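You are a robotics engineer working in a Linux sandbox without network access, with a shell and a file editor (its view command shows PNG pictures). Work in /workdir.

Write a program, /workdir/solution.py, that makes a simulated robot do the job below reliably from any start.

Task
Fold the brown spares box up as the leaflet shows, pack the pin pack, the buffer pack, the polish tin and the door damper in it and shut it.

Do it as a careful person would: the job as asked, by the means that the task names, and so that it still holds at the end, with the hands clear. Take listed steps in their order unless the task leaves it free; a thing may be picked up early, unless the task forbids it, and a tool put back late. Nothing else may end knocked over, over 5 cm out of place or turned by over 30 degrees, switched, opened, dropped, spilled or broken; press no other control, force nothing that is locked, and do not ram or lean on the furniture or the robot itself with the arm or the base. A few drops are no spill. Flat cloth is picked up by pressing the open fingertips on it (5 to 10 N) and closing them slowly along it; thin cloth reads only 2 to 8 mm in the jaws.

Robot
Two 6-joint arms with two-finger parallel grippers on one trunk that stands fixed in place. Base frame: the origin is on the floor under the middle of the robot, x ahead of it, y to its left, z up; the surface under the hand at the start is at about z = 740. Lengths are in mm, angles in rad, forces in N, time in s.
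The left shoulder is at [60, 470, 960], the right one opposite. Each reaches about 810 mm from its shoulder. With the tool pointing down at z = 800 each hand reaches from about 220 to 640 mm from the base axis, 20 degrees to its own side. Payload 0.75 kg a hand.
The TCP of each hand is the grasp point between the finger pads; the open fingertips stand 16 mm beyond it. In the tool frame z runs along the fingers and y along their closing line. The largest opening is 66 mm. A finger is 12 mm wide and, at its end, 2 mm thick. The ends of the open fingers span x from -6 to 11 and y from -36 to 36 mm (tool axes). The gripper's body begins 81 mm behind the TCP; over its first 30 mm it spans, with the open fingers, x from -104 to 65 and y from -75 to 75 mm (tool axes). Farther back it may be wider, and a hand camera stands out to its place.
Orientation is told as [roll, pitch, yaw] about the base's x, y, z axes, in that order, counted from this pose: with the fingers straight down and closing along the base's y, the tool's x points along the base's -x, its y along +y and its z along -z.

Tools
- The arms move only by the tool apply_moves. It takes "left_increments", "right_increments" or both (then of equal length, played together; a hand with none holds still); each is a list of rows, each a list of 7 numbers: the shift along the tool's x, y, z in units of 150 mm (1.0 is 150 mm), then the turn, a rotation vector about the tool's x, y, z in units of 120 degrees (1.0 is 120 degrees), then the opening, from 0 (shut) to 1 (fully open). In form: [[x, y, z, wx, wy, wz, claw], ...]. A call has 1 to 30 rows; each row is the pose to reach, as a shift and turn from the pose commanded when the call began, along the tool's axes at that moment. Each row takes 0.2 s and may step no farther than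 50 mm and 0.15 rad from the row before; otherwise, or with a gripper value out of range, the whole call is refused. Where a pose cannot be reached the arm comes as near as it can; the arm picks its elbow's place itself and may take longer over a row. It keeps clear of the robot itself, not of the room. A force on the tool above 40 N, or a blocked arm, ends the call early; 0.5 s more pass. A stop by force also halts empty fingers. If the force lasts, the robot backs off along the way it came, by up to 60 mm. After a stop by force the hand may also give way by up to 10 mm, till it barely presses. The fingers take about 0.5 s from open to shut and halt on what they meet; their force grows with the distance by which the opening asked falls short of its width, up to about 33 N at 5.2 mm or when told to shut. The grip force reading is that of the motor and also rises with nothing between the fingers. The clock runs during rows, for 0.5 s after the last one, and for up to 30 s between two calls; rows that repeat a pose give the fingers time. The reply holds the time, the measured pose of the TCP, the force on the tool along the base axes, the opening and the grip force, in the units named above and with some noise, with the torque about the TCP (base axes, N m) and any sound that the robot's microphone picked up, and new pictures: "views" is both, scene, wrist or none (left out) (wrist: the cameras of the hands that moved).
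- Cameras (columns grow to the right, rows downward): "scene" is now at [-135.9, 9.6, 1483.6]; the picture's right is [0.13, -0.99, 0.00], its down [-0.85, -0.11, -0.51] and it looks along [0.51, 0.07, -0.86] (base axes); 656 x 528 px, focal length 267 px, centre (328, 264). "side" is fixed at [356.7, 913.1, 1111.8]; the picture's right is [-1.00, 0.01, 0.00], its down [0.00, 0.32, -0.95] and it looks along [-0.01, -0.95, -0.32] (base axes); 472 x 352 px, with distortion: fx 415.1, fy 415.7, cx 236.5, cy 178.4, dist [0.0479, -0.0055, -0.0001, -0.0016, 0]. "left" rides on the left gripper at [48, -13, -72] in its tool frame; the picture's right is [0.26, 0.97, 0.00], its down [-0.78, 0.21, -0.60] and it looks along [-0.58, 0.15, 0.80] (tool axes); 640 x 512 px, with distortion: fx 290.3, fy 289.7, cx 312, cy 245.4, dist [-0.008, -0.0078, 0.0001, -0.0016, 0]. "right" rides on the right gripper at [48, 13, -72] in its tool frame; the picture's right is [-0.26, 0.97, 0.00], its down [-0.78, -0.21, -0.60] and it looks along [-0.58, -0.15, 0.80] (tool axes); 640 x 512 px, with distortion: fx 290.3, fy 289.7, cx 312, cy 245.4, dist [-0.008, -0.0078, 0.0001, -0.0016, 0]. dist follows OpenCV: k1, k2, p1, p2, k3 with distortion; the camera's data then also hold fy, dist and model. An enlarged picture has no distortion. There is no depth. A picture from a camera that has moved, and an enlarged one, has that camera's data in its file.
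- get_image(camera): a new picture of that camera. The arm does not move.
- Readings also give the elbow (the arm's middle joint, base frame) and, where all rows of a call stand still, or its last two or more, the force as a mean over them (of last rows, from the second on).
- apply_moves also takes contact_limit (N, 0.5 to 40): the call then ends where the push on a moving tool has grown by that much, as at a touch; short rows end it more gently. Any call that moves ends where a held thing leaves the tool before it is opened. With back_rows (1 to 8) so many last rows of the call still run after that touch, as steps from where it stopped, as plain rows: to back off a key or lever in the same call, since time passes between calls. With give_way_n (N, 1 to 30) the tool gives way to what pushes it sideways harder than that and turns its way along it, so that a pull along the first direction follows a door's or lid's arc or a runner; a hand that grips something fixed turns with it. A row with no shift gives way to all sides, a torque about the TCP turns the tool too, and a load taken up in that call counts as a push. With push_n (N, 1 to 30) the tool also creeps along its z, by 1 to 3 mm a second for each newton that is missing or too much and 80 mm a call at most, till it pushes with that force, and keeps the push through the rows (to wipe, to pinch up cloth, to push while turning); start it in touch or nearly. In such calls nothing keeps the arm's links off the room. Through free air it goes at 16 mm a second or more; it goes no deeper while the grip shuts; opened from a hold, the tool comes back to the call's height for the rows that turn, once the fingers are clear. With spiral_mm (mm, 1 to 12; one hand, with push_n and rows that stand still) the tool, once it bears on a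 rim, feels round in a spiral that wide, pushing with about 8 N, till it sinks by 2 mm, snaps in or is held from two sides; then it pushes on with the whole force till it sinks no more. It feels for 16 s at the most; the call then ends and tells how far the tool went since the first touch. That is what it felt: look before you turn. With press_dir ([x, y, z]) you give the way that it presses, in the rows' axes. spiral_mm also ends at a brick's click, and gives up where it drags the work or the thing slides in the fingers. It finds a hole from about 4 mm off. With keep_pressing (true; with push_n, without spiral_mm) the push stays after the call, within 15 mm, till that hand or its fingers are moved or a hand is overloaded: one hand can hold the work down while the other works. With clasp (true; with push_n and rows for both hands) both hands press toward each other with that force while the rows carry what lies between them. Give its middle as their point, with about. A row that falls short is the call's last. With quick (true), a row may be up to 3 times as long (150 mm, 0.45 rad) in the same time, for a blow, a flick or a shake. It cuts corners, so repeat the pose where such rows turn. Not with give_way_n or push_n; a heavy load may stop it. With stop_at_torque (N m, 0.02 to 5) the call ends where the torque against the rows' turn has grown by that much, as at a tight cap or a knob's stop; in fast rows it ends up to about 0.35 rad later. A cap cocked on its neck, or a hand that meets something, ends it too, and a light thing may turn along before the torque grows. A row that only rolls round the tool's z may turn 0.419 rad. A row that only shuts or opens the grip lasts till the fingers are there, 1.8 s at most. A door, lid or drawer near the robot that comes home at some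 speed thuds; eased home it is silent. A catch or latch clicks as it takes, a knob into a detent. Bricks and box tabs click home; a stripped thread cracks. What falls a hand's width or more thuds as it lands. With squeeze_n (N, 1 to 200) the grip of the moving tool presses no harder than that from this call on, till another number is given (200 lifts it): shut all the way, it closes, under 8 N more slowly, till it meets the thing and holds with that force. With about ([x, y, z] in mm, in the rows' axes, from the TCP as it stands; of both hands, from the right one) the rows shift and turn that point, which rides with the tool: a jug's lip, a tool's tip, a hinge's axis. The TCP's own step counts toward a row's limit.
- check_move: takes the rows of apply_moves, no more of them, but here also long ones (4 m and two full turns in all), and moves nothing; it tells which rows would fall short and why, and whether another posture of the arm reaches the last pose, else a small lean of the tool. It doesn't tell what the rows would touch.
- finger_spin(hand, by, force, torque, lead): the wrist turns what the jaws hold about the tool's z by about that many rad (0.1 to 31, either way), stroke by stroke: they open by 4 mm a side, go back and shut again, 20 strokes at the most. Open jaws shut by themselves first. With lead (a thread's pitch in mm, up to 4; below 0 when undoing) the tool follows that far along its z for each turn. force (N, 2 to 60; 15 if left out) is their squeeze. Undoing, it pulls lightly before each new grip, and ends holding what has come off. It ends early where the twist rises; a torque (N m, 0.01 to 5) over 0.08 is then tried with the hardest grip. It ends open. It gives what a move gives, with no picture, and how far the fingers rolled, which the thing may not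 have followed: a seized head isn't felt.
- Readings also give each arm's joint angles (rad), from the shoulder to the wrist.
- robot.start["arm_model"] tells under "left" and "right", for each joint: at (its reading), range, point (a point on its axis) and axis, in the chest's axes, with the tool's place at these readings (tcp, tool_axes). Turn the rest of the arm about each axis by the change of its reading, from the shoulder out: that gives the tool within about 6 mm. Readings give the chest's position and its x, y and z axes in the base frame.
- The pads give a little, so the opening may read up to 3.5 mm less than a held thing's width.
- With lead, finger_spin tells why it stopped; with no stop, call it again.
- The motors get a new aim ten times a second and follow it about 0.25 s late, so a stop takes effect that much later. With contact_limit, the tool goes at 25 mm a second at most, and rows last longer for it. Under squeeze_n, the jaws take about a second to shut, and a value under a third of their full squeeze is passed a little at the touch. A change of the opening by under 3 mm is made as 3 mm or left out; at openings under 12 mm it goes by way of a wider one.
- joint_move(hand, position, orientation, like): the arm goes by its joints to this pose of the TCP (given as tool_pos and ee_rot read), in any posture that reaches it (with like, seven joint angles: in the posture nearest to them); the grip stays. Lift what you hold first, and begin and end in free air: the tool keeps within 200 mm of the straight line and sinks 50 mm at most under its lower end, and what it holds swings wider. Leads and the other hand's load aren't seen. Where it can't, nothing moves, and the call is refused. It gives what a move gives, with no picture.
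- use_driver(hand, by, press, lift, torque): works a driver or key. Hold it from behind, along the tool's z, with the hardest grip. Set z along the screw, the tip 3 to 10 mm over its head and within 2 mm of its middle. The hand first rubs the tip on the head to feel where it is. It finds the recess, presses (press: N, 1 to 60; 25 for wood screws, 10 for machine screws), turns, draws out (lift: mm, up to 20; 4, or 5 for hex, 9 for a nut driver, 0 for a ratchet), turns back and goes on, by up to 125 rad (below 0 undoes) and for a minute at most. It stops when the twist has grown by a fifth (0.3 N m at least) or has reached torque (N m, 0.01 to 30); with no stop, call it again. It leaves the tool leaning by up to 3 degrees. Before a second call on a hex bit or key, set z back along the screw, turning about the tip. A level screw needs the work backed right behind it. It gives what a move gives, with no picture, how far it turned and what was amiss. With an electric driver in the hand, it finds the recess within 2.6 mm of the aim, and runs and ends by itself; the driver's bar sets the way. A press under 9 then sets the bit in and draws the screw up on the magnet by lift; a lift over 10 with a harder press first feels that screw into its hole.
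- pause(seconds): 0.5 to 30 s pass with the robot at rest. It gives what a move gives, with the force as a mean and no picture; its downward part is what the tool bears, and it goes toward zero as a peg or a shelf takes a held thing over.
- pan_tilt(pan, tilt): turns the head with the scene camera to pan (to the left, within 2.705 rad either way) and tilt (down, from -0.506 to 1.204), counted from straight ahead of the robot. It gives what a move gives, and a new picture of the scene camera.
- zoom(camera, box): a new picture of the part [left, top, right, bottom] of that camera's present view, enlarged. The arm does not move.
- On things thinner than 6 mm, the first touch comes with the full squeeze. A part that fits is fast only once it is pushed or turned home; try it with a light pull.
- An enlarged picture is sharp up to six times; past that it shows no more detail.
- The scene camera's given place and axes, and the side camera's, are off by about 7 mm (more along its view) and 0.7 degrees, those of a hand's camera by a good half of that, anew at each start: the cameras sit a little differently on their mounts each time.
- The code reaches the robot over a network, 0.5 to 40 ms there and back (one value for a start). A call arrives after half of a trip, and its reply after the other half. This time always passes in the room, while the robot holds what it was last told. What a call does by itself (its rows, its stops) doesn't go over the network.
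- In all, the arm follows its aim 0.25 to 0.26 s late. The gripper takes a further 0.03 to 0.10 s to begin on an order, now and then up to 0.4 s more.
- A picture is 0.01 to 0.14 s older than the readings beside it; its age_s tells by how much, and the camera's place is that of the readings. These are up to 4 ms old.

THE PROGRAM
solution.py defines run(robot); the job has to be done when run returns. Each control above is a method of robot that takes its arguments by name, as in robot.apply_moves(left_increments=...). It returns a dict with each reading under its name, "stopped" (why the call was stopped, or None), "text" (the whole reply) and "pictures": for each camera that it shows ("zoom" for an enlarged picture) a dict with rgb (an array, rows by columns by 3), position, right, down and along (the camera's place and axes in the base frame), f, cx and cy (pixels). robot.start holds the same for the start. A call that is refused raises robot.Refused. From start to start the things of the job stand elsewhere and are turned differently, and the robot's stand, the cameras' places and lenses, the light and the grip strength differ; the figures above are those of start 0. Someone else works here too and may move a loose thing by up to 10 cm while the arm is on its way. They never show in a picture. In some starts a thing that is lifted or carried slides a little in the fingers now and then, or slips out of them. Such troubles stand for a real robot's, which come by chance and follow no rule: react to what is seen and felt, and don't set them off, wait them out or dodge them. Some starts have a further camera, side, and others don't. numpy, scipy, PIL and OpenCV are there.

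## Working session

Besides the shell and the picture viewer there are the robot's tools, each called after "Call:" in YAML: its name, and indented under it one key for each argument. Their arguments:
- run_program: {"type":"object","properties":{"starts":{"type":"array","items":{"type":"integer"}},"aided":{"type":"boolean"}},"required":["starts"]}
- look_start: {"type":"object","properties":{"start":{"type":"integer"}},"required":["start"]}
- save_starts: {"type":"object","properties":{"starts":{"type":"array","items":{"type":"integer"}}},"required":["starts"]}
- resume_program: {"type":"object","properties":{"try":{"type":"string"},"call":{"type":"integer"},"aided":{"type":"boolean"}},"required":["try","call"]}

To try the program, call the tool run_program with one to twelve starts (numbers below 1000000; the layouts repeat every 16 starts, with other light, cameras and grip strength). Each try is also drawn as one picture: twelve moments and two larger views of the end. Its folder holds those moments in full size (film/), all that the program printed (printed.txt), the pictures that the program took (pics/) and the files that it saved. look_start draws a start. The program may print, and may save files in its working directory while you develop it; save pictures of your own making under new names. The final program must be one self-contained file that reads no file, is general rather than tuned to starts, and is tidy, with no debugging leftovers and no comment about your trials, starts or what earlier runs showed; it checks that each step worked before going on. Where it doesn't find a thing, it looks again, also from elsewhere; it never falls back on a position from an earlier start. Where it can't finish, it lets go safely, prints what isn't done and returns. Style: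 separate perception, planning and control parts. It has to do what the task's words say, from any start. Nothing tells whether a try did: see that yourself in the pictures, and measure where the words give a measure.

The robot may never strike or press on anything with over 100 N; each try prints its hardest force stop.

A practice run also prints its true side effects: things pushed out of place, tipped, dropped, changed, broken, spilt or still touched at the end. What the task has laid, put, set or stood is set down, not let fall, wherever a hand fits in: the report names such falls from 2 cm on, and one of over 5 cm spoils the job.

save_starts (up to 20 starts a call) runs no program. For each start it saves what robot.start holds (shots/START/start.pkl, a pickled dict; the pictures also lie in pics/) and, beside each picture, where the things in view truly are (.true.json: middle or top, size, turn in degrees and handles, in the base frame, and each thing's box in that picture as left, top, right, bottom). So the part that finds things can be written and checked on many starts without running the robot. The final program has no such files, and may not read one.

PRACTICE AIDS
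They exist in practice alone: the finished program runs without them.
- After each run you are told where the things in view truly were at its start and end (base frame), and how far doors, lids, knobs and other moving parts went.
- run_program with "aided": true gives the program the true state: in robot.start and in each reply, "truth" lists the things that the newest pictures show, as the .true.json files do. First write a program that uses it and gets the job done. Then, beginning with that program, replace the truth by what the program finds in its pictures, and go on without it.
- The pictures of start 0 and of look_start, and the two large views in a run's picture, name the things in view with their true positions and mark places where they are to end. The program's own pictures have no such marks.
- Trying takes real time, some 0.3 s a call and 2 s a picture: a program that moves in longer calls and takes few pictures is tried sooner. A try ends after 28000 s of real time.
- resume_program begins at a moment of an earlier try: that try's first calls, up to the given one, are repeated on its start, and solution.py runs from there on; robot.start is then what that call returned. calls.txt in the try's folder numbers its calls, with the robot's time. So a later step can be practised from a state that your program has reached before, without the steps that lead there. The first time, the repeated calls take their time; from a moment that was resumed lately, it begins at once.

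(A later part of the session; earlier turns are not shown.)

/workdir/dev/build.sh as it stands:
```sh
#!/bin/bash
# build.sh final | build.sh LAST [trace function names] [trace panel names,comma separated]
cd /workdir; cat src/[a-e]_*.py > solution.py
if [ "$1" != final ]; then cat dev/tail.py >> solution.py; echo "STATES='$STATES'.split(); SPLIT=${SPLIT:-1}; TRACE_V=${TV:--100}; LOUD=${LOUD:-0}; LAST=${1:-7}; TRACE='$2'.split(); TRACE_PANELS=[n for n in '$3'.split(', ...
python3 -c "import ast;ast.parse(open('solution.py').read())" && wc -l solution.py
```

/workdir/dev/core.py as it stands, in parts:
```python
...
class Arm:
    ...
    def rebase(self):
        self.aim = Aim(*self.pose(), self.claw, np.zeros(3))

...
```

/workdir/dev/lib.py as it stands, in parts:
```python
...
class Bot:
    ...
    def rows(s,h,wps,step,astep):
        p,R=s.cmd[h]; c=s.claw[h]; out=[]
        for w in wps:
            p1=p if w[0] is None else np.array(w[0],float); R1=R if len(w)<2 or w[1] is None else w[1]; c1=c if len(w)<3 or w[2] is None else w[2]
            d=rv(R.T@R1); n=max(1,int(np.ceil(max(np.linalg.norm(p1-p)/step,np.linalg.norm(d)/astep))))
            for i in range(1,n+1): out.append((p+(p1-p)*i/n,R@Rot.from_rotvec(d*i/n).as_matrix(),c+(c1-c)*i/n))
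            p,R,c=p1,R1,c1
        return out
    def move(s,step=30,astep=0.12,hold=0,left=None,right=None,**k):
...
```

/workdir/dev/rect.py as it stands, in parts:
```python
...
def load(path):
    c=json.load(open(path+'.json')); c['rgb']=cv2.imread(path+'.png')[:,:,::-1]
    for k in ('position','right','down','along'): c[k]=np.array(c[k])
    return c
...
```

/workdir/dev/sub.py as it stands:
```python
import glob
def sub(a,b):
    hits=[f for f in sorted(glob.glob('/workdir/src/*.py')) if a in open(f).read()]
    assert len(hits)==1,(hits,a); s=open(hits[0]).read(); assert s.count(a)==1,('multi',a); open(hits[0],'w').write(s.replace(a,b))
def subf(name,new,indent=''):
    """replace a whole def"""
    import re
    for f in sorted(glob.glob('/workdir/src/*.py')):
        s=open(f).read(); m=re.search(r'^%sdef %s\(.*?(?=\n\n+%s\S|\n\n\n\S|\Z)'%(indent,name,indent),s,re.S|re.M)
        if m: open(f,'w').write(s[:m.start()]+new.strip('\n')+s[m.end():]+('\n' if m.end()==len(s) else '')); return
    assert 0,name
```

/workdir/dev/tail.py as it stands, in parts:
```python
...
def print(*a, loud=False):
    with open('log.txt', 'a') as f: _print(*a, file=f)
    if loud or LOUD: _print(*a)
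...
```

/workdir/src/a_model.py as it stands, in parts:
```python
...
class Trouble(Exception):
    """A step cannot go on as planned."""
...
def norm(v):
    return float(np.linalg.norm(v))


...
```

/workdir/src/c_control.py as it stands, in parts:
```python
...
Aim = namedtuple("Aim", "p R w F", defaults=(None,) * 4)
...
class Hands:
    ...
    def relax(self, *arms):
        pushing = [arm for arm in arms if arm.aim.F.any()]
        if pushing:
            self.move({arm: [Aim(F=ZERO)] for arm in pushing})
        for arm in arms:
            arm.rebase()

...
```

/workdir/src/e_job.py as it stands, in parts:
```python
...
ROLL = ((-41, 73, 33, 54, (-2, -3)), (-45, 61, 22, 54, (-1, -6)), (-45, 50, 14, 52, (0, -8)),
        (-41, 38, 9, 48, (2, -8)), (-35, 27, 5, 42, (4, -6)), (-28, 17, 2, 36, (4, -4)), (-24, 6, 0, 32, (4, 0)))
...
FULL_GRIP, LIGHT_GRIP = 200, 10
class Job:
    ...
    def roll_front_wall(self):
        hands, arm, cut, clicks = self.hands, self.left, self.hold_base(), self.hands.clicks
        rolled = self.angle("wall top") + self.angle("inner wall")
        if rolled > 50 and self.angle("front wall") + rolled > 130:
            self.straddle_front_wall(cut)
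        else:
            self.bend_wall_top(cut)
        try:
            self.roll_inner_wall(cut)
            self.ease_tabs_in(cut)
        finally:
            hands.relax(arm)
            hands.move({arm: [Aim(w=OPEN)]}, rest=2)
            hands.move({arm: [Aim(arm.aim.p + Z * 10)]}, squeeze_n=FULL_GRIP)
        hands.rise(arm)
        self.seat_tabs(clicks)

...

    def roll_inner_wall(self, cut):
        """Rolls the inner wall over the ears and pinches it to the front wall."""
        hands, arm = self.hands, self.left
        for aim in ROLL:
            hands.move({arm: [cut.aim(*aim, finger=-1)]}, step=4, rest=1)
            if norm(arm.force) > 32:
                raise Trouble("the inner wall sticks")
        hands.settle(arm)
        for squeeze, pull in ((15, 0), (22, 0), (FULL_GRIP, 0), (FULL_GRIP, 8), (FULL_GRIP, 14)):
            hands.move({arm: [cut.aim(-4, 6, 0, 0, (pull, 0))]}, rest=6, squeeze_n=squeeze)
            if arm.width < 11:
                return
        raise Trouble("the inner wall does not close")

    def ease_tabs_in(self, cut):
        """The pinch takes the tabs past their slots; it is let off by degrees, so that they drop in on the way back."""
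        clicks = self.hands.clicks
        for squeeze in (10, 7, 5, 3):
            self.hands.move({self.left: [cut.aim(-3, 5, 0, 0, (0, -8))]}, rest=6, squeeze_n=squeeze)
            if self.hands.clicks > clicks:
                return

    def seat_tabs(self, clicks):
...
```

Call:
run_program:
  starts: [210,0,202,204,206]
  aided: true

```text
start 210: the program ran to its end; ended at 178 s after 106 calls; force stops 0; side effects: none; picture: runs/095_start210/film.png
truly, at the start (base frame, mm): brown spares box middle [350.0, -142.0, 741.0], turned 154.0 degrees; pin pack middle [330.0, 299.0, 750.0], turned -95.0 degrees; brown spares box inside top [349.0, -143.0, 743.0], turned 154.0 degrees; buffer pack middle [385.0, 211.0, 749.0], turned 172.0 degrees; polish tin middle [567.0, 201.0, 749.0], turned -142.0 degrees; door damper middle [501.0, 111.0, 748.0], turned -82.0 degrees; brown spares box right side middle [240.0, -88.0, 741.0], turned to 0.0 degrees (shut 90.0, open 0.0); brown spares box right front ear middle [288.0, 9.0, 741.0], turned to -0.0 degrees (shut 90.0, open 0.0); brown spares box front wall middle [397.0, -45.0, 741.0], turned to -0.0 degrees (shut 90.0, open 0.0); brown spares box wall top middle [410.0, -19.0, 741.0], turned to -0.0 degrees (shut 90.0, open 0.0); brown spares box inner wall middle [422.0, 6.0, 741.0], turned to -0.0 degrees (shut 90.0, open 0.0); brown spares box right back ear middle [193.0, -184.0, 741.0], turned to 0.0 degrees (shut 90.0, open 0.0); brown spares box back wall middle [302.0, -238.0, 741.0], turned to -0.0 degrees (shut 90.0, open 0.0); brown spares box left side middle [459.0, -196.0, 741.0], turned to 0.0 degrees (shut 90.0, open 0.0); brown spares box left front ear middle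 [507.0, -99.0, 741.0], turned to -0.0 degrees (shut 90.0, open 0.0); brown spares box right lid wing middle [155.0, -283.0, 741.0], turned to 0.0 degrees (shut 90.0, open 0.0)
truly, at the end (base frame, mm): brown spares box middle [350.0, -142.0, 741.0], turned 154.0 degrees; pin pack middle [330.0, 299.0, 750.0], turned -95.0 degrees; brown spares box inside top [349.0, -143.0, 743.0], turned 154.0 degrees; buffer pack middle [385.0, 211.0, 749.0], turned 172.0 degrees; polish tin middle [567.0, 201.0, 749.0], turned -142.0 degrees; door damper middle [501.0, 111.0, 748.0], turned -82.0 degrees; brown spares box left lid wing middle [356.0, -382.0, 741.0], turned to 0.0 degrees (shut 90.0, open 0.0); brown spares box lid flap middle [214.0, -417.0, 741.0], turned to 0.0 degrees (shut 90.0, open 0.0); brown spares box lid middle [257.0, -329.0, 741.0], turned to 0.0 degrees (shut 90.0, open 0.0); brown spares box left back ear middle [412.0, -291.0, 741.0], turned to 0.0 degrees (shut 90.0, open 0.0); brown spares box back wall middle [302.0, -238.0, 741.0], turned to -0.0 degrees (shut 90.0, open 0.0); brown spares box right lid wing middle [155.0, -283.0, 741.0], turned to 0.0 degrees (shut 90.0, open 0.0); brown spares box left side middle [459.0, -196.0, 741.0], turned to 0.0 degrees (shut 90.0, open 0.0); brown spares box right back ear middle [193.0, -184.0, 741.0], turned to 0.0 degrees (shut 90.0, open 0.0)
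truly, parts that move: brown spares box right side turns from 90 (shut) to 0 (open) degrees: 0 at the start, 0 to 0 on the way, 0 at the end; brown spares box right front ear turns from 90 (shut) to 0 (open) degrees: -0 at the start, -0 to -0 on the way, -0 at the end; brown spares box front wall turns from 90 (shut) to 0 (open) degrees: -0 at the start, -0 to -0 on the way, -0 at the end; brown spares box wall top turns from 90 (shut) to 0 (open) degrees: -0 at the start, -0 to -0 on the way, -0 at the end; brown spares box inner wall turns from 90 (shut) to 0 (open) degrees: -0 at the start, -0 to -0 on the way, -0 at the end; brown spares box right back ear turns from 90 (shut) to 0 (open) degrees: 0 at the start, 0 to 0 on the way, 0 at the end; brown spares box back wall turns from 90 (shut) to 0 (open) degrees: -0 at the start, -0 to -0 on the way, -0 at the end; brown spares box left side turns from 90 (shut) to 0 (open) degrees: 0 at the start, 0 to 0 on the way, 0 at the end
END call 106 t 178

start 0: the program ran to its end; ended at 160 s after 104 calls; force stops 0; side effects: none; picture: runs/095_start0/film.png
truly, at the start (base frame, mm): brown spares box middle [424.0, -42.0, 741.0], turned -151.0 degrees; pin pack middle [620.0, 323.0, 750.0], turned -163.0 degrees; brown spares box inside top [425.0, -44.0, 743.0], turned -151.0 degrees; buffer pack middle [471.0, 300.0, 749.0], turned -161.0 degrees; polish tin middle [359.0, 349.0, 749.0], turned -180.0 degrees; door damper middle [298.0, 216.0, 748.0], turned -108.0 degrees; brown spares box right front ear middle [265.0, -7.0, 741.0], turned to -0.0 degrees (shut 90.0, open 0.0); brown spares box front wall middle [373.0, 52.0, 741.0], turned to -0.0 degrees (shut 90.0, open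 0.0); brown spares box wall top middle [359.0, 77.0, 741.0], turned to -0.0 degrees (shut 90.0, open 0.0); brown spares box right side middle [317.0, -101.0, 741.0], turned to 0.0 degrees (shut 90.0, open 0.0); brown spares box inner wall middle [345.0, 102.0, 741.0], turned to -0.0 degrees (shut 90.0, open 0.0); brown spares box right back ear middle [368.0, -195.0, 741.0], turned to 0.0 degrees (shut 90.0, open 0.0); brown spares box left front ear middle [480.0, 111.0, 741.0], turned to -0.0 degrees (shut 90.0, open 0.0); brown spares box back wall middle [476.0, -136.0, 741.0], turned to -0.0 degrees (shut 90.0, open 0.0); brown spares box left side middle [531.0, 16.0, 741.0], turned to 0.0 degrees (shut 90.0, open 0.0); brown spares box left back ear middle [582.0, -77.0, 741.0], turned to 0.0 degrees (shut 90.0, open 0.0)
truly, at the end (base frame, mm): brown spares box middle [424.0, -42.0, 741.0], turned -151.0 degrees; pin pack middle [620.0, 323.0, 750.0], turned -163.0 degrees; brown spares box inside top [425.0, -44.0, 743.0], turned -151.0 degrees; buffer pack middle [471.0, 300.0, 749.0], turned -161.0 degrees; polish tin middle [359.0, 349.0, 749.0], turned -180.0 degrees; door damper middle [298.0, 216.0, 748.0], turned -108.0 degrees; brown spares box right lid wing middle [428.0, -282.0, 741.0], turned to 0.0 degrees (shut 90.0, open 0.0); brown spares box right back ear middle [368.0, -195.0, 741.0], turned to 0.0 degrees (shut 90.0, open 0.0); brown spares box lid flap middle [571.0, -311.0, 741.0], turned to 0.0 degrees (shut 90.0, open 0.0); brown spares box lid middle [525.0, -226.0, 741.0], turned to 0.0 degrees (shut 90.0, open 0.0)
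truly, parts that move: brown spares box right front ear turns from 90 (shut) to 0 (open) degrees: -0 at the start, -0 to -0 on the way, -0 at the end; brown spares box front wall turns from 90 (shut) to 0 (open) degrees: -0 at the start, -0 to -0 on the way, -0 at the end; brown spares box wall top turns from 90 (shut) to 0 (open) degrees: -0 at the start, -0 to -0 on the way, -0 at the end; brown spares box right side turns from 90 (shut) to 0 (open) degrees: 0 at the start, 0 to 0 on the way, 0 at the end; brown spares box inner wall turns from 90 (shut) to 0 (open) degrees: -0 at the start, -0 to -0 on the way, -0 at the end; brown spares box right back ear turns from 90 (shut) to 0 (open) degrees: 0 at the start, 0 to 0 on the way, 0 at the end; brown spares box left front ear turns from 90 (shut) to 0 (open) degrees: -0 at the start, -0 to -0 on the way, -0 at the end; brown spares box back wall turns from 90 (shut) to 0 (open) degrees: -0 at the start, -0 to -0 on the way, -0 at the end
END call 104 t 160

start 202: the program ran to its end; ended at 156 s after 104 calls; force stops 0; side effects: none; picture: runs/095_start202/film.png
truly, at the start (base frame, mm): brown spares box middle [448.0, -102.0, 741.0], turned 157.0 degrees; pin pack middle [287.0, 77.0, 750.0], turned 81.0 degrees; brown spares box inside top [447.0, -103.0, 743.0], turned 157.0 degrees; buffer pack middle [431.0, 196.0, 749.0], turned 69.0 degrees; polish tin middle [577.0, 321.0, 749.0], turned 71.0 degrees; door damper middle [509.0, 244.0, 748.0], turned -96.0 degrees; brown spares box right side middle [335.0, -55.0, 741.0], turned to 0.0 degrees (shut 90.0, open 0.0); brown spares box right back ear middle [294.0, -154.0, 741.0], turned to 0.0 degrees (shut 90.0,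 open 0.0); brown spares box right front ear middle [377.0, 44.0, 741.0], turned to -0.0 degrees (shut 90.0, open 0.0); brown spares box back wall middle [407.0, -201.0, 741.0], turned to -0.0 degrees (shut 90.0, open 0.0); brown spares box right lid wing middle [263.0, -255.0, 741.0], turned to 0.0 degrees (shut 90.0, open 0.0); brown spares box front wall middle [489.0, -3.0, 741.0], turned to -0.0 degrees (shut 90.0, open 0.0); brown spares box wall top middle [500.0, 24.0, 741.0], turned to -0.0 degrees (shut 90.0, open 0.0); brown spares box inner wall middle [511.0, 50.0, 741.0], turned to -0.0 degrees (shut 90.0, open 0.0); brown spares box lid middle [368.0, -295.0, 741.0], turned to 0.0 degrees (shut 90.0, open 0.0); brown spares box left side middle [561.0, -149.0, 741.0], turned to 0.0 degrees (shut 90.0, open 0.0)
truly, at the end (base frame, mm): brown spares box middle [448.0, -102.0, 741.0], turned 157.0 degrees; pin pack middle [287.0, 77.0, 750.0], turned 81.0 degrees; brown spares box inside top [447.0, -103.0, 743.0], turned 157.0 degrees; buffer pack middle [431.0, 196.0, 749.0], turned 69.0 degrees; polish tin middle [577.0, 321.0, 749.0], turned 71.0 degrees; door damper middle [509.0, 244.0, 748.0], turned -96.0 degrees; brown spares box lid flap middle [330.0, -385.0, 741.0], turned to 0.0 degrees (shut 90.0, open 0.0); brown spares box lid middle [368.0, -295.0, 741.0], turned to 0.0 degrees (shut 90.0, open 0.0); brown spares box left lid wing middle [470.0, -341.0, 741.0], turned to 0.0 degrees (shut 90.0, open 0.0); brown spares box right lid wing middle [263.0, -255.0, 741.0], turned to 0.0 degrees (shut 90.0, open 0.0); brown spares box back wall middle [407.0, -201.0, 741.0], turned to -0.0 degrees (shut 90.0, open 0.0); brown spares box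 left back ear middle [520.0, -247.0, 741.0], turned to 0.0 degrees (shut 90.0, open 0.0); brown spares box right back ear middle [294.0, -154.0, 741.0], turned to 0.0 degrees (shut 90.0, open 0.0)
truly, parts that move: brown spares box right side turns from 90 (shut) to 0 (open) degrees: 0 at the start, 0 to 0 on the way, 0 at the end; brown spares box right back ear turns from 90 (shut) to 0 (open) degrees: 0 at the start, 0 to 0 on the way, 0 at the end; brown spares box right front ear turns from 90 (shut) to 0 (open) degrees: -0 at the start, -0 to -0 on the way, -0 at the end; brown spares box back wall turns from 90 (shut) to 0 (open) degrees: -0 at the start, -0 to -0 on the way, -0 at the end; brown spares box right lid wing turns from 90 (shut) to 0 (open) degrees: 0 at the start, 0 to 0 on the way, 0 at the end; brown spares box front wall turns from 90 (shut) to 0 (open) degrees: -0 at the start, -0 to -0 on the way, -0 at the end; brown spares box wall top turns from 90 (shut) to 0 (open) degrees: -0 at the start, -0 to -0 on the way, -0 at the end; brown spares box inner wall turns from 90 (shut) to 0 (open) degrees: -0 at the start, -0 to -0 on the way, -0 at the end
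END call 104 t 156

start 204: the program ran to its end; ended at 176 s after 106 calls; force stops 0; side effects: none; picture: runs/095_start204/film.png
truly, at the start (base frame, mm): brown spares box middle [315.0, -128.0, 741.0], turned -149.0 degrees; pin pack middle [407.0, 131.0, 750.0], turned -168.0 degrees; brown spares box inside top [316.0, -130.0, 743.0], turned -149.0 degrees; buffer pack middle [566.0, 53.0, 749.0], turned -7.0 degrees; polish tin middle [222.0, 198.0, 749.0], turned -74.0 degrees; door damper middle [309.0, 122.0, 748.0], turned -154.0 degrees; brown spares box left side middle [419.0, -65.0, 741.0], turned to 0.0 degrees (shut 90.0, open 0.0); brown spares box front wall middle [259.0, -36.0, 741.0], turned to -0.0 degrees (shut 90.0, open 0.0); brown spares box left front ear middle [364.0, 27.0, 741.0], turned to -0.0 degrees (shut 90.0, open 0.0); brown spares box back wall middle [370.0, -220.0, 741.0], turned to -0.0 degrees (shut 90.0, open 0.0); brown spares box wall top middle [244.0, -12.0, 741.0], turned to -0.0 degrees (shut 90.0, open 0.0); brown spares box left back ear middle [475.0, -156.0, 741.0], turned to 0.0 degrees (shut 90.0, open 0.0); brown spares box inner wall middle [230.0, 13.0, 741.0], turned to -0.0 degrees (shut 90.0, open 0.0); brown spares box right side middle [210.0, -191.0, 741.0], turned to 0.0 degrees (shut 90.0, open 0.0); brown spares box right back ear middle [266.0, -283.0, 741.0], turned to 0.0 degrees (shut 90.0, open 0.0); brown spares box lid middle [423.0, -307.0, 741.0], turned to 0.0 degrees (shut 90.0, open 0.0)
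truly, at the end (base frame, mm): brown spares box middle [315.0, -128.0, 741.0], turned -149.0 degrees; pin pack middle [407.0, 131.0, 750.0], turned -168.0 degrees; brown spares box inside top [316.0, -130.0, 743.0], turned -149.0 degrees; buffer pack middle [566.0, 53.0, 749.0], turned -7.0 degrees; polish tin middle [222.0, 198.0, 749.0], turned -74.0 degrees; door damper middle [309.0, 122.0, 748.0], turned -154.0 degrees; brown spares box right lid wing middle [329.0, -368.0, 741.0], turned to 0.0 degrees (shut 90.0, open 0.0); brown spares box lid flap middle [474.0, -391.0, 741.0], turned to 0.0 degrees (shut 90.0, open 0.0); brown spares box lid middle [423.0, -307.0, 741.0], turned to 0.0 degrees (shut 90.0, open 0.0); brown spares box right back ear middle [266.0, -283.0, 741.0], turned to 0.0 degrees (shut 90.0, open 0.0); brown spares box back wall middle [370.0, -220.0, 741.0], turned to -0.0 degrees (shut 90.0, open 0.0); brown spares box left lid wing middle [520.0, -252.0, 741.0], turned to 0.0 degrees (shut 90.0, open 0.0); brown spares box right side middle [210.0, -191.0, 741.0], turned to 0.0 degrees (shut 90.0, open 0.0); brown spares box left back ear middle [475.0, -156.0, 741.0], turned to 0.0 degrees (shut 90.0, open 0.0); leaflet middle [665.0, -223.0, 873.0], turned -77.0 degrees
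truly, parts that move: brown spares box left side turns from 90 (shut) to 0 (open) degrees: 0 at the start, 0 to 0 on the way, 0 at the end; brown spares box front wall turns from 90 (shut) to 0 (open) degrees: -0 at the start, -0 to -0 on the way, -0 at the end; brown spares box left front ear turns from 90 (shut) to 0 (open) degrees: -0 at the start, -0 to -0 on the way, -0 at the end; brown spares box back wall turns from 90 (shut) to 0 (open) degrees: -0 at the start, -0 to -0 on the way, -0 at the end; brown spares box wall top turns from 90 (shut) to 0 (open) degrees: -0 at the start, -0 to -0 on the way, -0 at the end; brown spares box left back ear turns from 90 (shut) to 0 (open) degrees: 0 at the start, 0 to 0 on the way, 0 at the end; brown spares box inner wall turns from 90 (shut) to 0 (open) degrees: -0 at the start, -0 to -0 on the way, -0 at the end; brown spares box right side turns from 90 (shut) to 0 (open) degrees: 0 at the start, 0 to 0 on the way, 0 at the end
END call 106 t 176

start 206: the program ran to its end; ended at 161 s after 104 calls; force stops 0; side effects: none; picture: runs/095_start206/film.png
truly, at the start (base frame, mm): brown spares box middle [274.0, -219.0, 741.0], turned 171.0 degrees; pin pack middle [258.0, 187.0, 750.0], turned 56.0 degrees; brown spares box inside top [273.0, -221.0, 743.0], turned 171.0 degrees; buffer pack middle [333.0, 53.0, 749.0], turned 57.0 degrees; polish tin middle [379.0, 201.0, 749.0], turned -129.0 degrees; door damper middle [465.0, 9.0, 748.0], turned 137.0 degrees; brown spares box left side middle [394.0, -239.0, 741.0], turned to 0.0 degrees (shut 90.0, open 0.0); brown spares box left front ear middle [411.0, -132.0, 741.0], turned to -0.0 degrees (shut 90.0, open 0.0);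 brown spares box front wall middle [290.0, -113.0, 741.0], turned to -0.0 degrees (shut 90.0, open 0.0); brown spares box wall top middle [295.0, -85.0, 741.0], turned to -0.0 degrees (shut 90.0, open 0.0); brown spares box left back ear middle [377.0, -344.0, 741.0], turned to 0.0 degrees (shut 90.0, open 0.0); brown spares box inner wall middle [299.0, -57.0, 741.0], turned to -0.0 degrees (shut 90.0, open 0.0); brown spares box back wall middle [257.0, -325.0, 741.0], turned to -0.0 degrees (shut 90.0, open 0.0); brown spares box right side middle [153.0, -200.0, 741.0], turned to 0.0 degrees (shut 90.0, open 0.0); brown spares box right front ear middle [170.0, -94.0, 741.0], turned to -0.0 degrees (shut 90.0, open 0.0); leaflet middle [685.0, -143.0, 873.0], turned -76.0 degrees
truly, at the end (base frame, mm): brown spares box middle [274.0, -219.0, 741.0], turned 171.0 degrees; pin pack middle [258.0, 187.0, 750.0], turned 56.0 degrees; brown spares box inside top [273.0, -221.0, 743.0], turned 171.0 degrees; buffer pack middle [333.0, 53.0, 749.0], turned 57.0 degrees; polish tin middle [379.0, 201.0, 749.0], turned -129.0 degrees; door damper middle [465.0, 9.0, 748.0], turned 137.0 degrees; brown spares box left lid wing middle [350.0, -447.0, 741.0], turned to 0.0 degrees (shut 90.0, open 0.0); brown spares box lid middle [241.0, -426.0, 741.0], turned to 0.0 degrees (shut 90.0, open 0.0); brown spares box lid flap middle [225.0, -522.0, 741.0], turned to 0.0 degrees (shut 90.0, open 0.0); brown spares box left back ear middle [377.0, -344.0, 741.0], turned to 0.0 degrees (shut 90.0, open 0.0); brown spares box back wall middle [257.0, -325.0, 741.0], turned to -0.0 degrees (shut 90.0, open 0.0); brown spares box left side middle [394.0, -239.0, 741.0], turned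 to 0.0 degrees (shut 90.0, open 0.0); brown spares box right side middle [153.0, -200.0, 741.0], turned to 0.0 degrees (shut 90.0, open 0.0); brown spares box left front ear middle [411.0, -132.0, 741.0], turned to -0.0 degrees (shut 90.0, open 0.0)
truly, parts that move: brown spares box left side turns from 90 (shut) to 0 (open) degrees: 0 at the start, 0 to 0 on the way, 0 at the end; brown spares box left front ear turns from 90 (shut) to 0 (open) degrees: -0 at the start, -0 to -0 on the way, -0 at the end; brown spares box front wall turns from 90 (shut) to 0 (open) degrees: -0 at the start, -0 to -0 on the way, -0 at the end; brown spares box wall top turns from 90 (shut) to 0 (open) degrees: -0 at the start, -0 to -0 on the way, -0 at the end; brown spares box left back ear turns from 90 (shut) to 0 (open) degrees: 0 at the start, 0 to 0 on the way, 0 at the end; brown spares box inner wall turns from 90 (shut) to 0 (open) degrees: -0 at the start, -0 to -0 on the way, -0 at the end; brown spares box back wall turns from 90 (shut) to 0 (open) degrees: -0 at the start, -0 to -0 on the way, -0 at the end; brown spares box right side turns from 90 (shut) to 0 (open) degrees: 0 at the start, 0 to 0 on the way, 0 at the end
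END call 104 t 161
```

```bash
cd /workdir; for s in 210 0 202 204 206; do echo -n "$s: "; grep probe runs/095_start$s/log.txt | tr -d '[]' | awk '{printf "%s ", $NF; if (NR%8==0) printf "| "}'; echo; done; python3 - <<'EOF'
import pickle, numpy as np
np.set_printoptions(precision=1, suppress=True, linewidth=200)
for s in (210,0,202,204,206):
    f=open(f'/workdir/runs/095_start{s}/fric.pkl','rb'); rows=[]
    try:
        while 1: rows.append(pickle.load(f))
    except EOFError: pass
    for name in ('left','right'):
        out=[]
        for j in (0,1,2,4):
            lo,hi=[],[]
            for n,c,q0,s0,script,q,F,sl,Fa in rows:
                if n!=name: continue
                path=np.r_[s0[j],script[:,j]]
                d=np.diff(path)
                if abs(q[j]-q0[j])<0.02 or abs(d[-1])<0.004: continue
                if len(d)>1 and d[-1]*d[-2]<0: continue
                (hi if d[-1]>0 else lo).append((script[-1,j]-q[j]-sl[int(d[-1]>0)][j])*1000)
            out.append('j%d lo %.1f±%.1f hi %.1f±%.1f'%(j,np.median(lo),np.std(lo),np.median(hi),np.std(hi)))
        print(s,name,' | '.join(out))
EOF
```

```text
210: 2.3 1.6 -0.7 -0.8 3.4 -1.1 1.9 -0.3 | 0.9 -1. -1.5 -0.6 -0.4 -0. -3.5 0.3 | 2. 1.7 -2.3 0.2 3.6 -0.6 1.3 0.3 | -1.6 -1. -0.2 -0.8 -1.6 -2.2 -3.4 0.8 | 
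0: 1.3 2.6 -1.9 -2.6 2.6 -0.2 1.4 -0.2 | 1.3 0.3 -1.2 -0.4 -0.5 -0.2 0. 1.1 | 2.9 2. 0.2 0.8 0.7 0.4 2.1 0.8 | 0.2 0. 0.6 0.4 -2.1 -0.7 4.5 0.3 | 
202: 1.4 1.9 -1.1 -0.6 1.4 -0.5 1.4 0.1 | 0.7 -0.1 -0.4 -0.3 -0.6 -3.5 1.3 0.6 | 3.3 3. -2.1 -1.6 1.9 -1.5 1.1 -1.6 | 0.4 -0.7 -1.5 -1.8 -0.5 -1.5 -1.3 -1.6 | 
204: 3.3 1.8 -0.4 -0.2 1.6 -0.1 0.5 -0.9 | -0.9 -0.4 0.8 0.4 -1. -1.3 -3.1 0.8 | 1.6 1.2 -0.7 -0.8 1.2 -1. 0.3 -0.1 | -0.7 0.2 0.5 0.9 -0.1 0.2 -1.5 1.9 | 
206: 2.1 2.7 -0.6 -0.1 2.3 -0. 1.2 -0. | -0.1 1.3 -0.3 -0.5 -1. 0.1 -2. -0.8 | 1.1 0.1 0.6 -1. 1.4 0.1 0.6 -0.1 | -0.5 -2.1 1.6 0.7 -1.8 0.5 2.5 0.2 | 
210 left j0 lo -0.5±4.5 hi 0.2±1.6 | j1 lo 1.1±3.1 hi -0.1±4.9 | j2 lo -1.3±9.1 hi 4.1±4.6 | j4 lo -0.1±4.9 hi -1.2±4.8
210 right j0 lo -2.7±5.9 hi 0.9±1.8 | j1 lo -4.0±3.9 hi 4.8±5.9 | j2 lo -1.6±9.5 hi 3.2±3.2 | j4 lo -0.1±4.5 hi -0.6±5.9
0 left j0 lo -1.2±4.8 hi 1.7±1.7 | j1 lo -2.5±5.1 hi -1.4±3.2 | j2 lo -0.4±5.1 hi 3.3±4.7 | j4 lo -2.9±5.4 hi 1.3±4.6
0 right j0 lo 1.1±4.5 hi 0.2±1.6 | j1 lo 3.0±2.6 hi 2.5±3.3 | j2 lo -7.3±7.5 hi 0.5±3.8 | j4 lo 4.0±5.1 hi 1.7±5.7
202 left j0 lo -0.8±3.2 hi -0.6±1.8 | j1 lo -2.3±3.9 hi 0.8±2.2 | j2 lo -2.7±4.2 hi 2.3±4.1 | j4 lo -0.3±3.8 hi 2.7±3.5
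202 right j0 lo -0.8±7.4 hi 0.2±1.6 | j1 lo -4.2±3.4 hi 4.2±3.6 | j2 lo -3.7±7.3 hi 3.7±3.8 | j4 lo -2.3±3.7 hi 1.0±6.0
204 left j0 lo 0.4±5.9 hi -0.4±1.7 | j1 lo 1.5±2.2 hi -1.9±4.9 | j2 lo -2.8±5.1 hi 3.9±4.7 | j4 lo 0.1±3.1 hi -0.6±4.8
204 right j0 lo -1.3±5.4 hi 0.8±1.3 | j1 lo 0.0±3.1 hi 2.3±3.0 | j2 lo -5.6±8.0 hi 1.9±2.5 | j4 lo 1.4±3.4 hi 0.9±5.5
206 left j0 lo 0.1±6.7 hi 0.7±1.8 | j1 lo -0.0±5.4 hi 4.7±3.8 | j2 lo -3.9±8.3 hi 1.2±5.6 | j4 lo 1.4±5.6 hi 0.7±4.1
206 right j0 lo -0.3±5.5 hi 0.7±2.0 | j1 lo 2.6±5.5 hi 3.3±4.1 | j2 lo -4.2±8.4 hi 0.8±4.2 | j4 lo 3.6±3.8 hi 0.7±5.5
```

```bash
cd /workdir && PYTHONPATH=dev python3 - <<'EOF'
from sub import *
subf('roll_inner_wall', '''def roll_inner_wall(self, cut):
    """Rolls the inner wall over the ears; that it comes off a finger on the way does no harm."""
    for aim in ROLL:
        with suppress(Slip):
            self.hands.move({self.left: [cut.aim(*aim, finger=-1)]}, step=4, rest=1)
        if norm(self.left.force) > 32:
            raise Trouble("the inner wall sticks")

def pinch_inner_wall(self, cut):
    """Pinches the inner wall to the front wall; fingers that lack the leverage for it are set lower."""
    hands, arm = self.hands, self.left
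    for z in (5, 4, 3, 2):
        for squeeze, pull in ((15, 0), (22, 0), (FULL_GRIP, 0), (FULL_GRIP, 8), (FULL_GRIP, 14)):
            hands.move({arm: [cut.aim(-4, z, 0, 0, (pull, 0))]}, rest=6, squeeze_n=squeeze)
            if arm.width < 14:
                return
        hands.relax(arm)
        hands.move({arm: [Aim(w=34)]}, rest=2)
        arm.rebase()
        hands.move({arm: [cut.aim(-25, z - 1, 0, 34, (2, 0), -1)]}, step=4, rest=1)
    raise Trouble("the inner wall does not close")
''', '    ')
sub('''            self.roll_inner_wall(cut)
''','''            self.roll_inner_wall(cut)
            self.pinch_inner_wall(cut)
''')
EOF
grep -n "def roll_inner_wall" -B2 -A30 src/e_job.py | head -50
LOUD=1 SPLIT=0 TV=-80 HOOK='JOB.persist = lambda done, action, *c, **k: Job.persist(JOB, done, action, *c, tries=1)
def pin(cut, JOB=JOB):
    JOB.hands.move({JOB.left: [cut.aim(-24, 14, 0, 32, (4, 0), -1)]}); JOB.left.aim = cut.aim(-24, 6, 0, 32, (4, 0), -1)
    high = Section(cut.origin + Z * 9, cut.n, Y); n = [0]
    def aim(*a, **k):
        n[0] += 1; return (high if n[0] <= 5 else cut).aim(*a, **k)
    c = copy(cut); c.aim = aim
    Job.pinch_inner_wall(JOB, c)
JOB.pinch_inner_wall = pin
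globals()["_all"] = lambda job: ""' dev/build.sh 3 "pinch_inner_wall ease_tabs_in" "front wall,wall top,inner wall"
```

```text
532-                   step=4)
533-
534:def roll_inner_wall(self, cut):
535-    """Rolls the inner wall over the ears; that it comes off a finger on the way does no harm."""
536-    for aim in ROLL:
537-        with suppress(Slip):
538-            self.hands.move({self.left: [cut.aim(*aim, finger=-1)]}, step=4, rest=1)
539-        if norm(self.left.force) > 32:
540-            raise Trouble("the inner wall sticks")
541-
542-def pinch_inner_wall(self, cut):
543-    """Pinches the inner wall to the front wall; fingers that lack the leverage for it are set lower."""
544-    hands, arm = self.hands, self.left
545-    for z in (5, 4, 3, 2):
546-        for squeeze, pull in ((15, 0), (22, 0), (FULL_GRIP, 0), (FULL_GRIP, 8), (FULL_GRIP, 14)):
547-            hands.move({arm: [cut.aim(-4, z, 0, 0, (pull, 0))]}, rest=6, squeeze_n=squeeze)
548-            if arm.width < 14:
549-                return
550-        hands.relax(arm)
551-        hands.move({arm: [Aim(w=34)]}, rest=2)
552-        arm.rebase()
553-        hands.move({arm: [cut.aim(-25, z - 1, 0, 34, (2, 0), -1)]}, step=4, rest=1)
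554-    raise Trouble("the inner wall does not close")
555-
556-    def ease_tabs_in(self, cut):
557-        """The pinch takes the tabs past their slots; it is let off by degrees, so that they drop in on the way back."""
558-        clicks = self.hands.clicks
559-        for squeeze in (10, 7, 5, 3):
560-            self.hands.move({self.left: [cut.aim(-3, 5, 0, 0, (0, -8))]}, rest=6, squeeze_n=squeeze)
561-            if self.hands.clicks > clicks:
562-                return
563-
564-    def seat_tabs(self, clicks):
2241 solution.py
```

Call:
resume_program:
  try: "081_start210"
  call: 331
  aided: true

```text
start 210: the program crashed; ended at 577 s after 0 calls; force stops 0; side effects: none; picture: runs/096_start210/film.png
truly, at the start (base frame, mm): brown spares box middle [350.0, -142.0, 741.0], turned 154.0 degrees; pin pack middle [330.0, 299.0, 750.0], turned -95.0 degrees; brown spares box inside top [349.0, -143.0, 743.0], turned 154.0 degrees; buffer pack middle [385.0, 211.0, 749.0], turned 172.0 degrees; polish tin middle [567.0, 201.0, 749.0], turned -142.0 degrees; door damper middle [501.0, 111.0, 748.0], turned -82.0 degrees; brown spares box right side middle [240.0, -88.0, 741.0], turned to 0.0 degrees (shut 90.0, open 0.0); brown spares box right front ear middle [288.0, 9.0, 741.0], turned to -0.0 degrees (shut 90.0, open 0.0); brown spares box front wall middle [397.0, -45.0, 741.0], turned to -0.0 degrees (shut 90.0, open 0.0); brown spares box wall top middle [410.0, -19.0, 741.0], turned to -0.0 degrees (shut 90.0, open 0.0); brown spares box inner wall middle [422.0, 6.0, 741.0], turned to -0.0 degrees (shut 90.0, open 0.0); brown spares box right back ear middle [193.0, -184.0, 741.0], turned to 0.0 degrees (shut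 90.0, open 0.0); brown spares box back wall middle [302.0, -238.0, 741.0], turned to -0.0 degrees (shut 90.0, open 0.0); brown spares box left side middle [459.0, -196.0, 741.0], turned to 0.0 degrees (shut 90.0, open 0.0); brown spares box left front ear middle [507.0, -99.0, 741.0], turned to -0.0 degrees (shut 90.0, open 0.0); brown spares box right lid wing middle [155.0, -283.0, 741.0], turned to 0.0 degrees (shut 90.0, open 0.0)
truly, at the end (base frame, mm): brown spares box middle [408.0, -67.0, 742.0], turned 178.0 degrees; pin pack middle [330.0, 299.0, 750.0], turned -95.0 degrees; brown spares box inside top [408.0, -68.0, 743.0], turned 178.0 degrees; buffer pack middle [385.0, 211.0, 749.0], turned 172.0 degrees; polish tin middle [567.0, 201.0, 749.0], turned -142.0 degrees; door damper middle [489.0, 243.0, 748.0], turned -28.0 degrees; brown spares box lid flap middle [399.0, -373.0, 742.0], turned to 0.0 degrees (shut 90.0, open 0.0); brown spares box right lid wing middle [290.0, -276.0, 742.0], turned to 0.1 degrees (shut 90.0, open 0.0); brown spares box lid middle [402.0, -276.0, 741.0], turned to 0.0 degrees (shut 90.0, open 0.0); brown spares box left lid wing middle [513.0, -283.0, 742.0], turned to 0.1 degrees (shut 90.0, open 0.0); brown spares box back wall middle [405.0, -174.0, 742.0], turned to -0.0 degrees (shut 90.0, open 0.0); brown spares box right back ear middle [338.0, -142.0, 767.0], turned to 92.4 degrees (shut 90.0, open 0.0); brown spares box left back ear middle [475.0, -146.0, 768.0], turned to 91.5 degrees (shut 90.0, open 0.0)
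truly, parts that move: brown spares box right side turns from 90 (shut) to 0 (open) degrees: 0 at the start, 0 to 0 on the way, 0 at the end; brown spares box right front ear turns from 90 (shut) to 0 (open) degrees: -0 at the start, -0 to -0 on the way, -0 at the end; brown spares box front wall turns from 90 (shut) to 0 (open) degrees: -0 at the start, -0 to -0 on the way, -0 at the end; brown spares box wall top turns from 90 (shut) to 0 (open) degrees: -0 at the start, -0 to -0 on the way, -0 at the end; brown spares box inner wall turns from 90 (shut) to 0 (open) degrees: -0 at the start, -0 to -0 on the way, -0 at the end; brown spares box right back ear turns from 90 (shut) to 0 (open) degrees: 0 at the start, 0 to 92.4 on the way, 92.4 at the end; brown spares box back wall turns from 90 (shut) to 0 (open) degrees: -0 at the start, -0 to -0 on the way, -0 at the end; brown spares box left side turns from 90 (shut) to 0 (open) degrees: 0 at the start, 0 to 0 on the way, 0 at the end
Traceback (most recent call last):
  File "solution.py", line 2187, in <module>
    _wrap(Job, _n)
    ~~~~~^^^^^^^^^
  File "solution.py", line 2139, in _wrap
    f = getattr(cls, name)
AttributeError: type object 'Job' has no attribute 'raise_back_wall'. Did you mean: 'raise_front_wall'?
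```

```bash
cd /workdir && sed -n 500,600p src/e_job.py
```

```text
        else:
            self.bend_wall_top(cut)
        try:
            self.roll_inner_wall(cut)
            self.pinch_inner_wall(cut)
            self.ease_tabs_in(cut)
        finally:
            hands.relax(arm)
            hands.move({arm: [Aim(w=OPEN)]}, rest=2)
            hands.move({arm: [Aim(arm.aim.p + Z * 10)]}, squeeze_n=FULL_GRIP)
        hands.rise(arm)
        self.seat_tabs(clicks)

    def bend_wall_top(self, cut):
        """Pushes the inner wall's edge until the front wall meets the ears and its top bends over them."""
        hands, arm = self.hands, self.left
        d, z = cut.place(self.box.on("inner wall", 0, -188.5))
        self.travel({arm: cut.aim(d + 22, 125, 23, 30, finger=-1)})
        hands.move({arm: [cut.aim(d + 22, z - 24, 23, 30, finger=-1)]})
        hands.settle(arm, within=2)
        hands.move({arm: [cut.aim(d - 10, z - 12, 23, 40, (-2, 2), -1),
                          *(cut.aim(*aim, finger=-1) for aim in UPRIGHT)]}, step=6)
        hands.move({arm: [cut.aim(*aim, finger=-1) for aim in BEND]}, step=4)

    def straddle_front_wall(self, cut):
        """Sets a wall that is partly rolled upright with the outer finger, with the inner one above it."""
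        hands, arm = self.hands, self.left
        first = min(self.angle("front wall"), 85) - 15
        self.travel({arm: cut.aim(polar(46, first)[0] + 8, 110, 45, 54)})
        hands.move({arm: [cut.aim(*polar(46, first) + (8, 0), 45, 54)]})
        hands.settle(arm, within=2)
        hands.move({arm: [cut.aim(*polar(43, angle) + 1, 45, 50, (-3, 1)) for angle in np.linspace(first, 85, 4)]},
                   step=4)

def roll_inner_wall(self, cut):
    """Rolls the inner wall over the ears; that it comes off a finger on the way does no harm."""
    for aim in ROLL:
        with suppress(Slip):
            self.hands.move({self.left: [cut.aim(*aim, finger=-1)]}, step=4, rest=1)
        if norm(self.left.force) > 32:
            raise Trouble("the inner wall sticks")

def pinch_inner_wall(self, cut):
    """Pinches the inner wall to the front wall; fingers that lack the leverage for it are set lower."""
    hands, arm = self.hands, self.left
    for z in (5, 4, 3, 2):
        for squeeze, pull in ((15, 0), (22, 0), (FULL_GRIP, 0), (FULL_GRIP, 8), (FULL_GRIP, 14)):
            hands.move({arm: [cut.aim(-4, z, 0, 0, (pull, 0))]}, rest=6, squeeze_n=squeeze)
            if arm.width < 14:
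                return
        hands.relax(arm)
        hands.move({arm: [Aim(w=34)]}, rest=2)
        arm.rebase()
        hands.move({arm: [cut.aim(-25, z - 1, 0, 34, (2, 0), -1)]}, step=4, rest=1)
    raise Trouble("the inner wall does not close")

    def ease_tabs_in(self, cut):
        """The pinch takes the tabs past their slots; it is let off by degrees, so that they drop in on the way back."""
        clicks = self.hands.clicks
        for squeeze in (10, 7, 5, 3):
            self.hands.move({self.left: [cut.aim(-3, 5, 0, 0, (0, -8))]}, rest=6, squeeze_n=squeeze)
            if self.hands.clicks > clicks:
                return

    def seat_tabs(self, clicks):
        """Presses on the front wall until its tabs are home in their slots; their click tells that they hold."""
        hands, arm, box = self.hands, self.left, self.box
        point = box.at(0, -77, 54)
        self.travel({arm: Aim(point + Z * 45, stance(arm, [point, point + Z * 45], box.V, 5), 0)})
        hands.move({arm: [Aim(point + Z * 10)]})
        self.touch_down({arm: point}, 16)
        if hands.clicks == clicks:
            hands.bear(arm, 24)
        if hands.clicks > clicks:
            self.box = box.folded(LOCKED)

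    def fold_back(self):
        self.persist(lambda: self.angle("back wall") > 14, self.raise_back_wall, {"back wall": 90, "lid": 60})

    def raise_back_wall(self):
        hands, arm, holder, length = self.hands, self.right, self.left, 246.4
        box = self.bring("walls")
        point = box.at(30, -5, CARD / 2)
        self.press(holder, point, stance(holder, [point, point + Z * 70], box.V, 20, cross(box.V, Z)), 20)
        cut = Section(box.at(-30, 81.6), box.V, Y)
        self.travel({arm: cut.aim(length + 5, 110, 12)})
        hands.move({arm: [cut.aim(length + 5, 12, 12)]})
        found = self.catch_edge(arm, holder, cut, length, 12, 13) + (51, 0)
        hands.move({arm: [cut.aim(*(found + polar(length - 51, a)), 12, push=polar(2, a + 90) - polar(13, a))
                          for a in (0, 5, 10, 16, 22, 27, 31)]}, step=6)
        self.ease_off(arm, holder)
        hands.move({arm: [cut.aim(length + 15, 90, 12), cut.aim(length + 15, 8, 40)]})
        self.swing_up(cut, length, 198, 103, rest=2)

    def swing_up(self, cut, length, radius, top, rest):
        """Gets the outer finger under the lid's raised edge, swings the lid up and lets it back."""
        hands, arm = self.hands, self.right
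        hands.settle(arm, within=2)
        hands.move({arm: [cut.aim(length - 10, 4, 40),
                          *(cut.aim(*(polar(length, a) - polar(length - radius + more, 47)), 40)
                            for a, more in ((11, 7), (20, 5), (33, 3), (47, 0)))]}, step=10)
```

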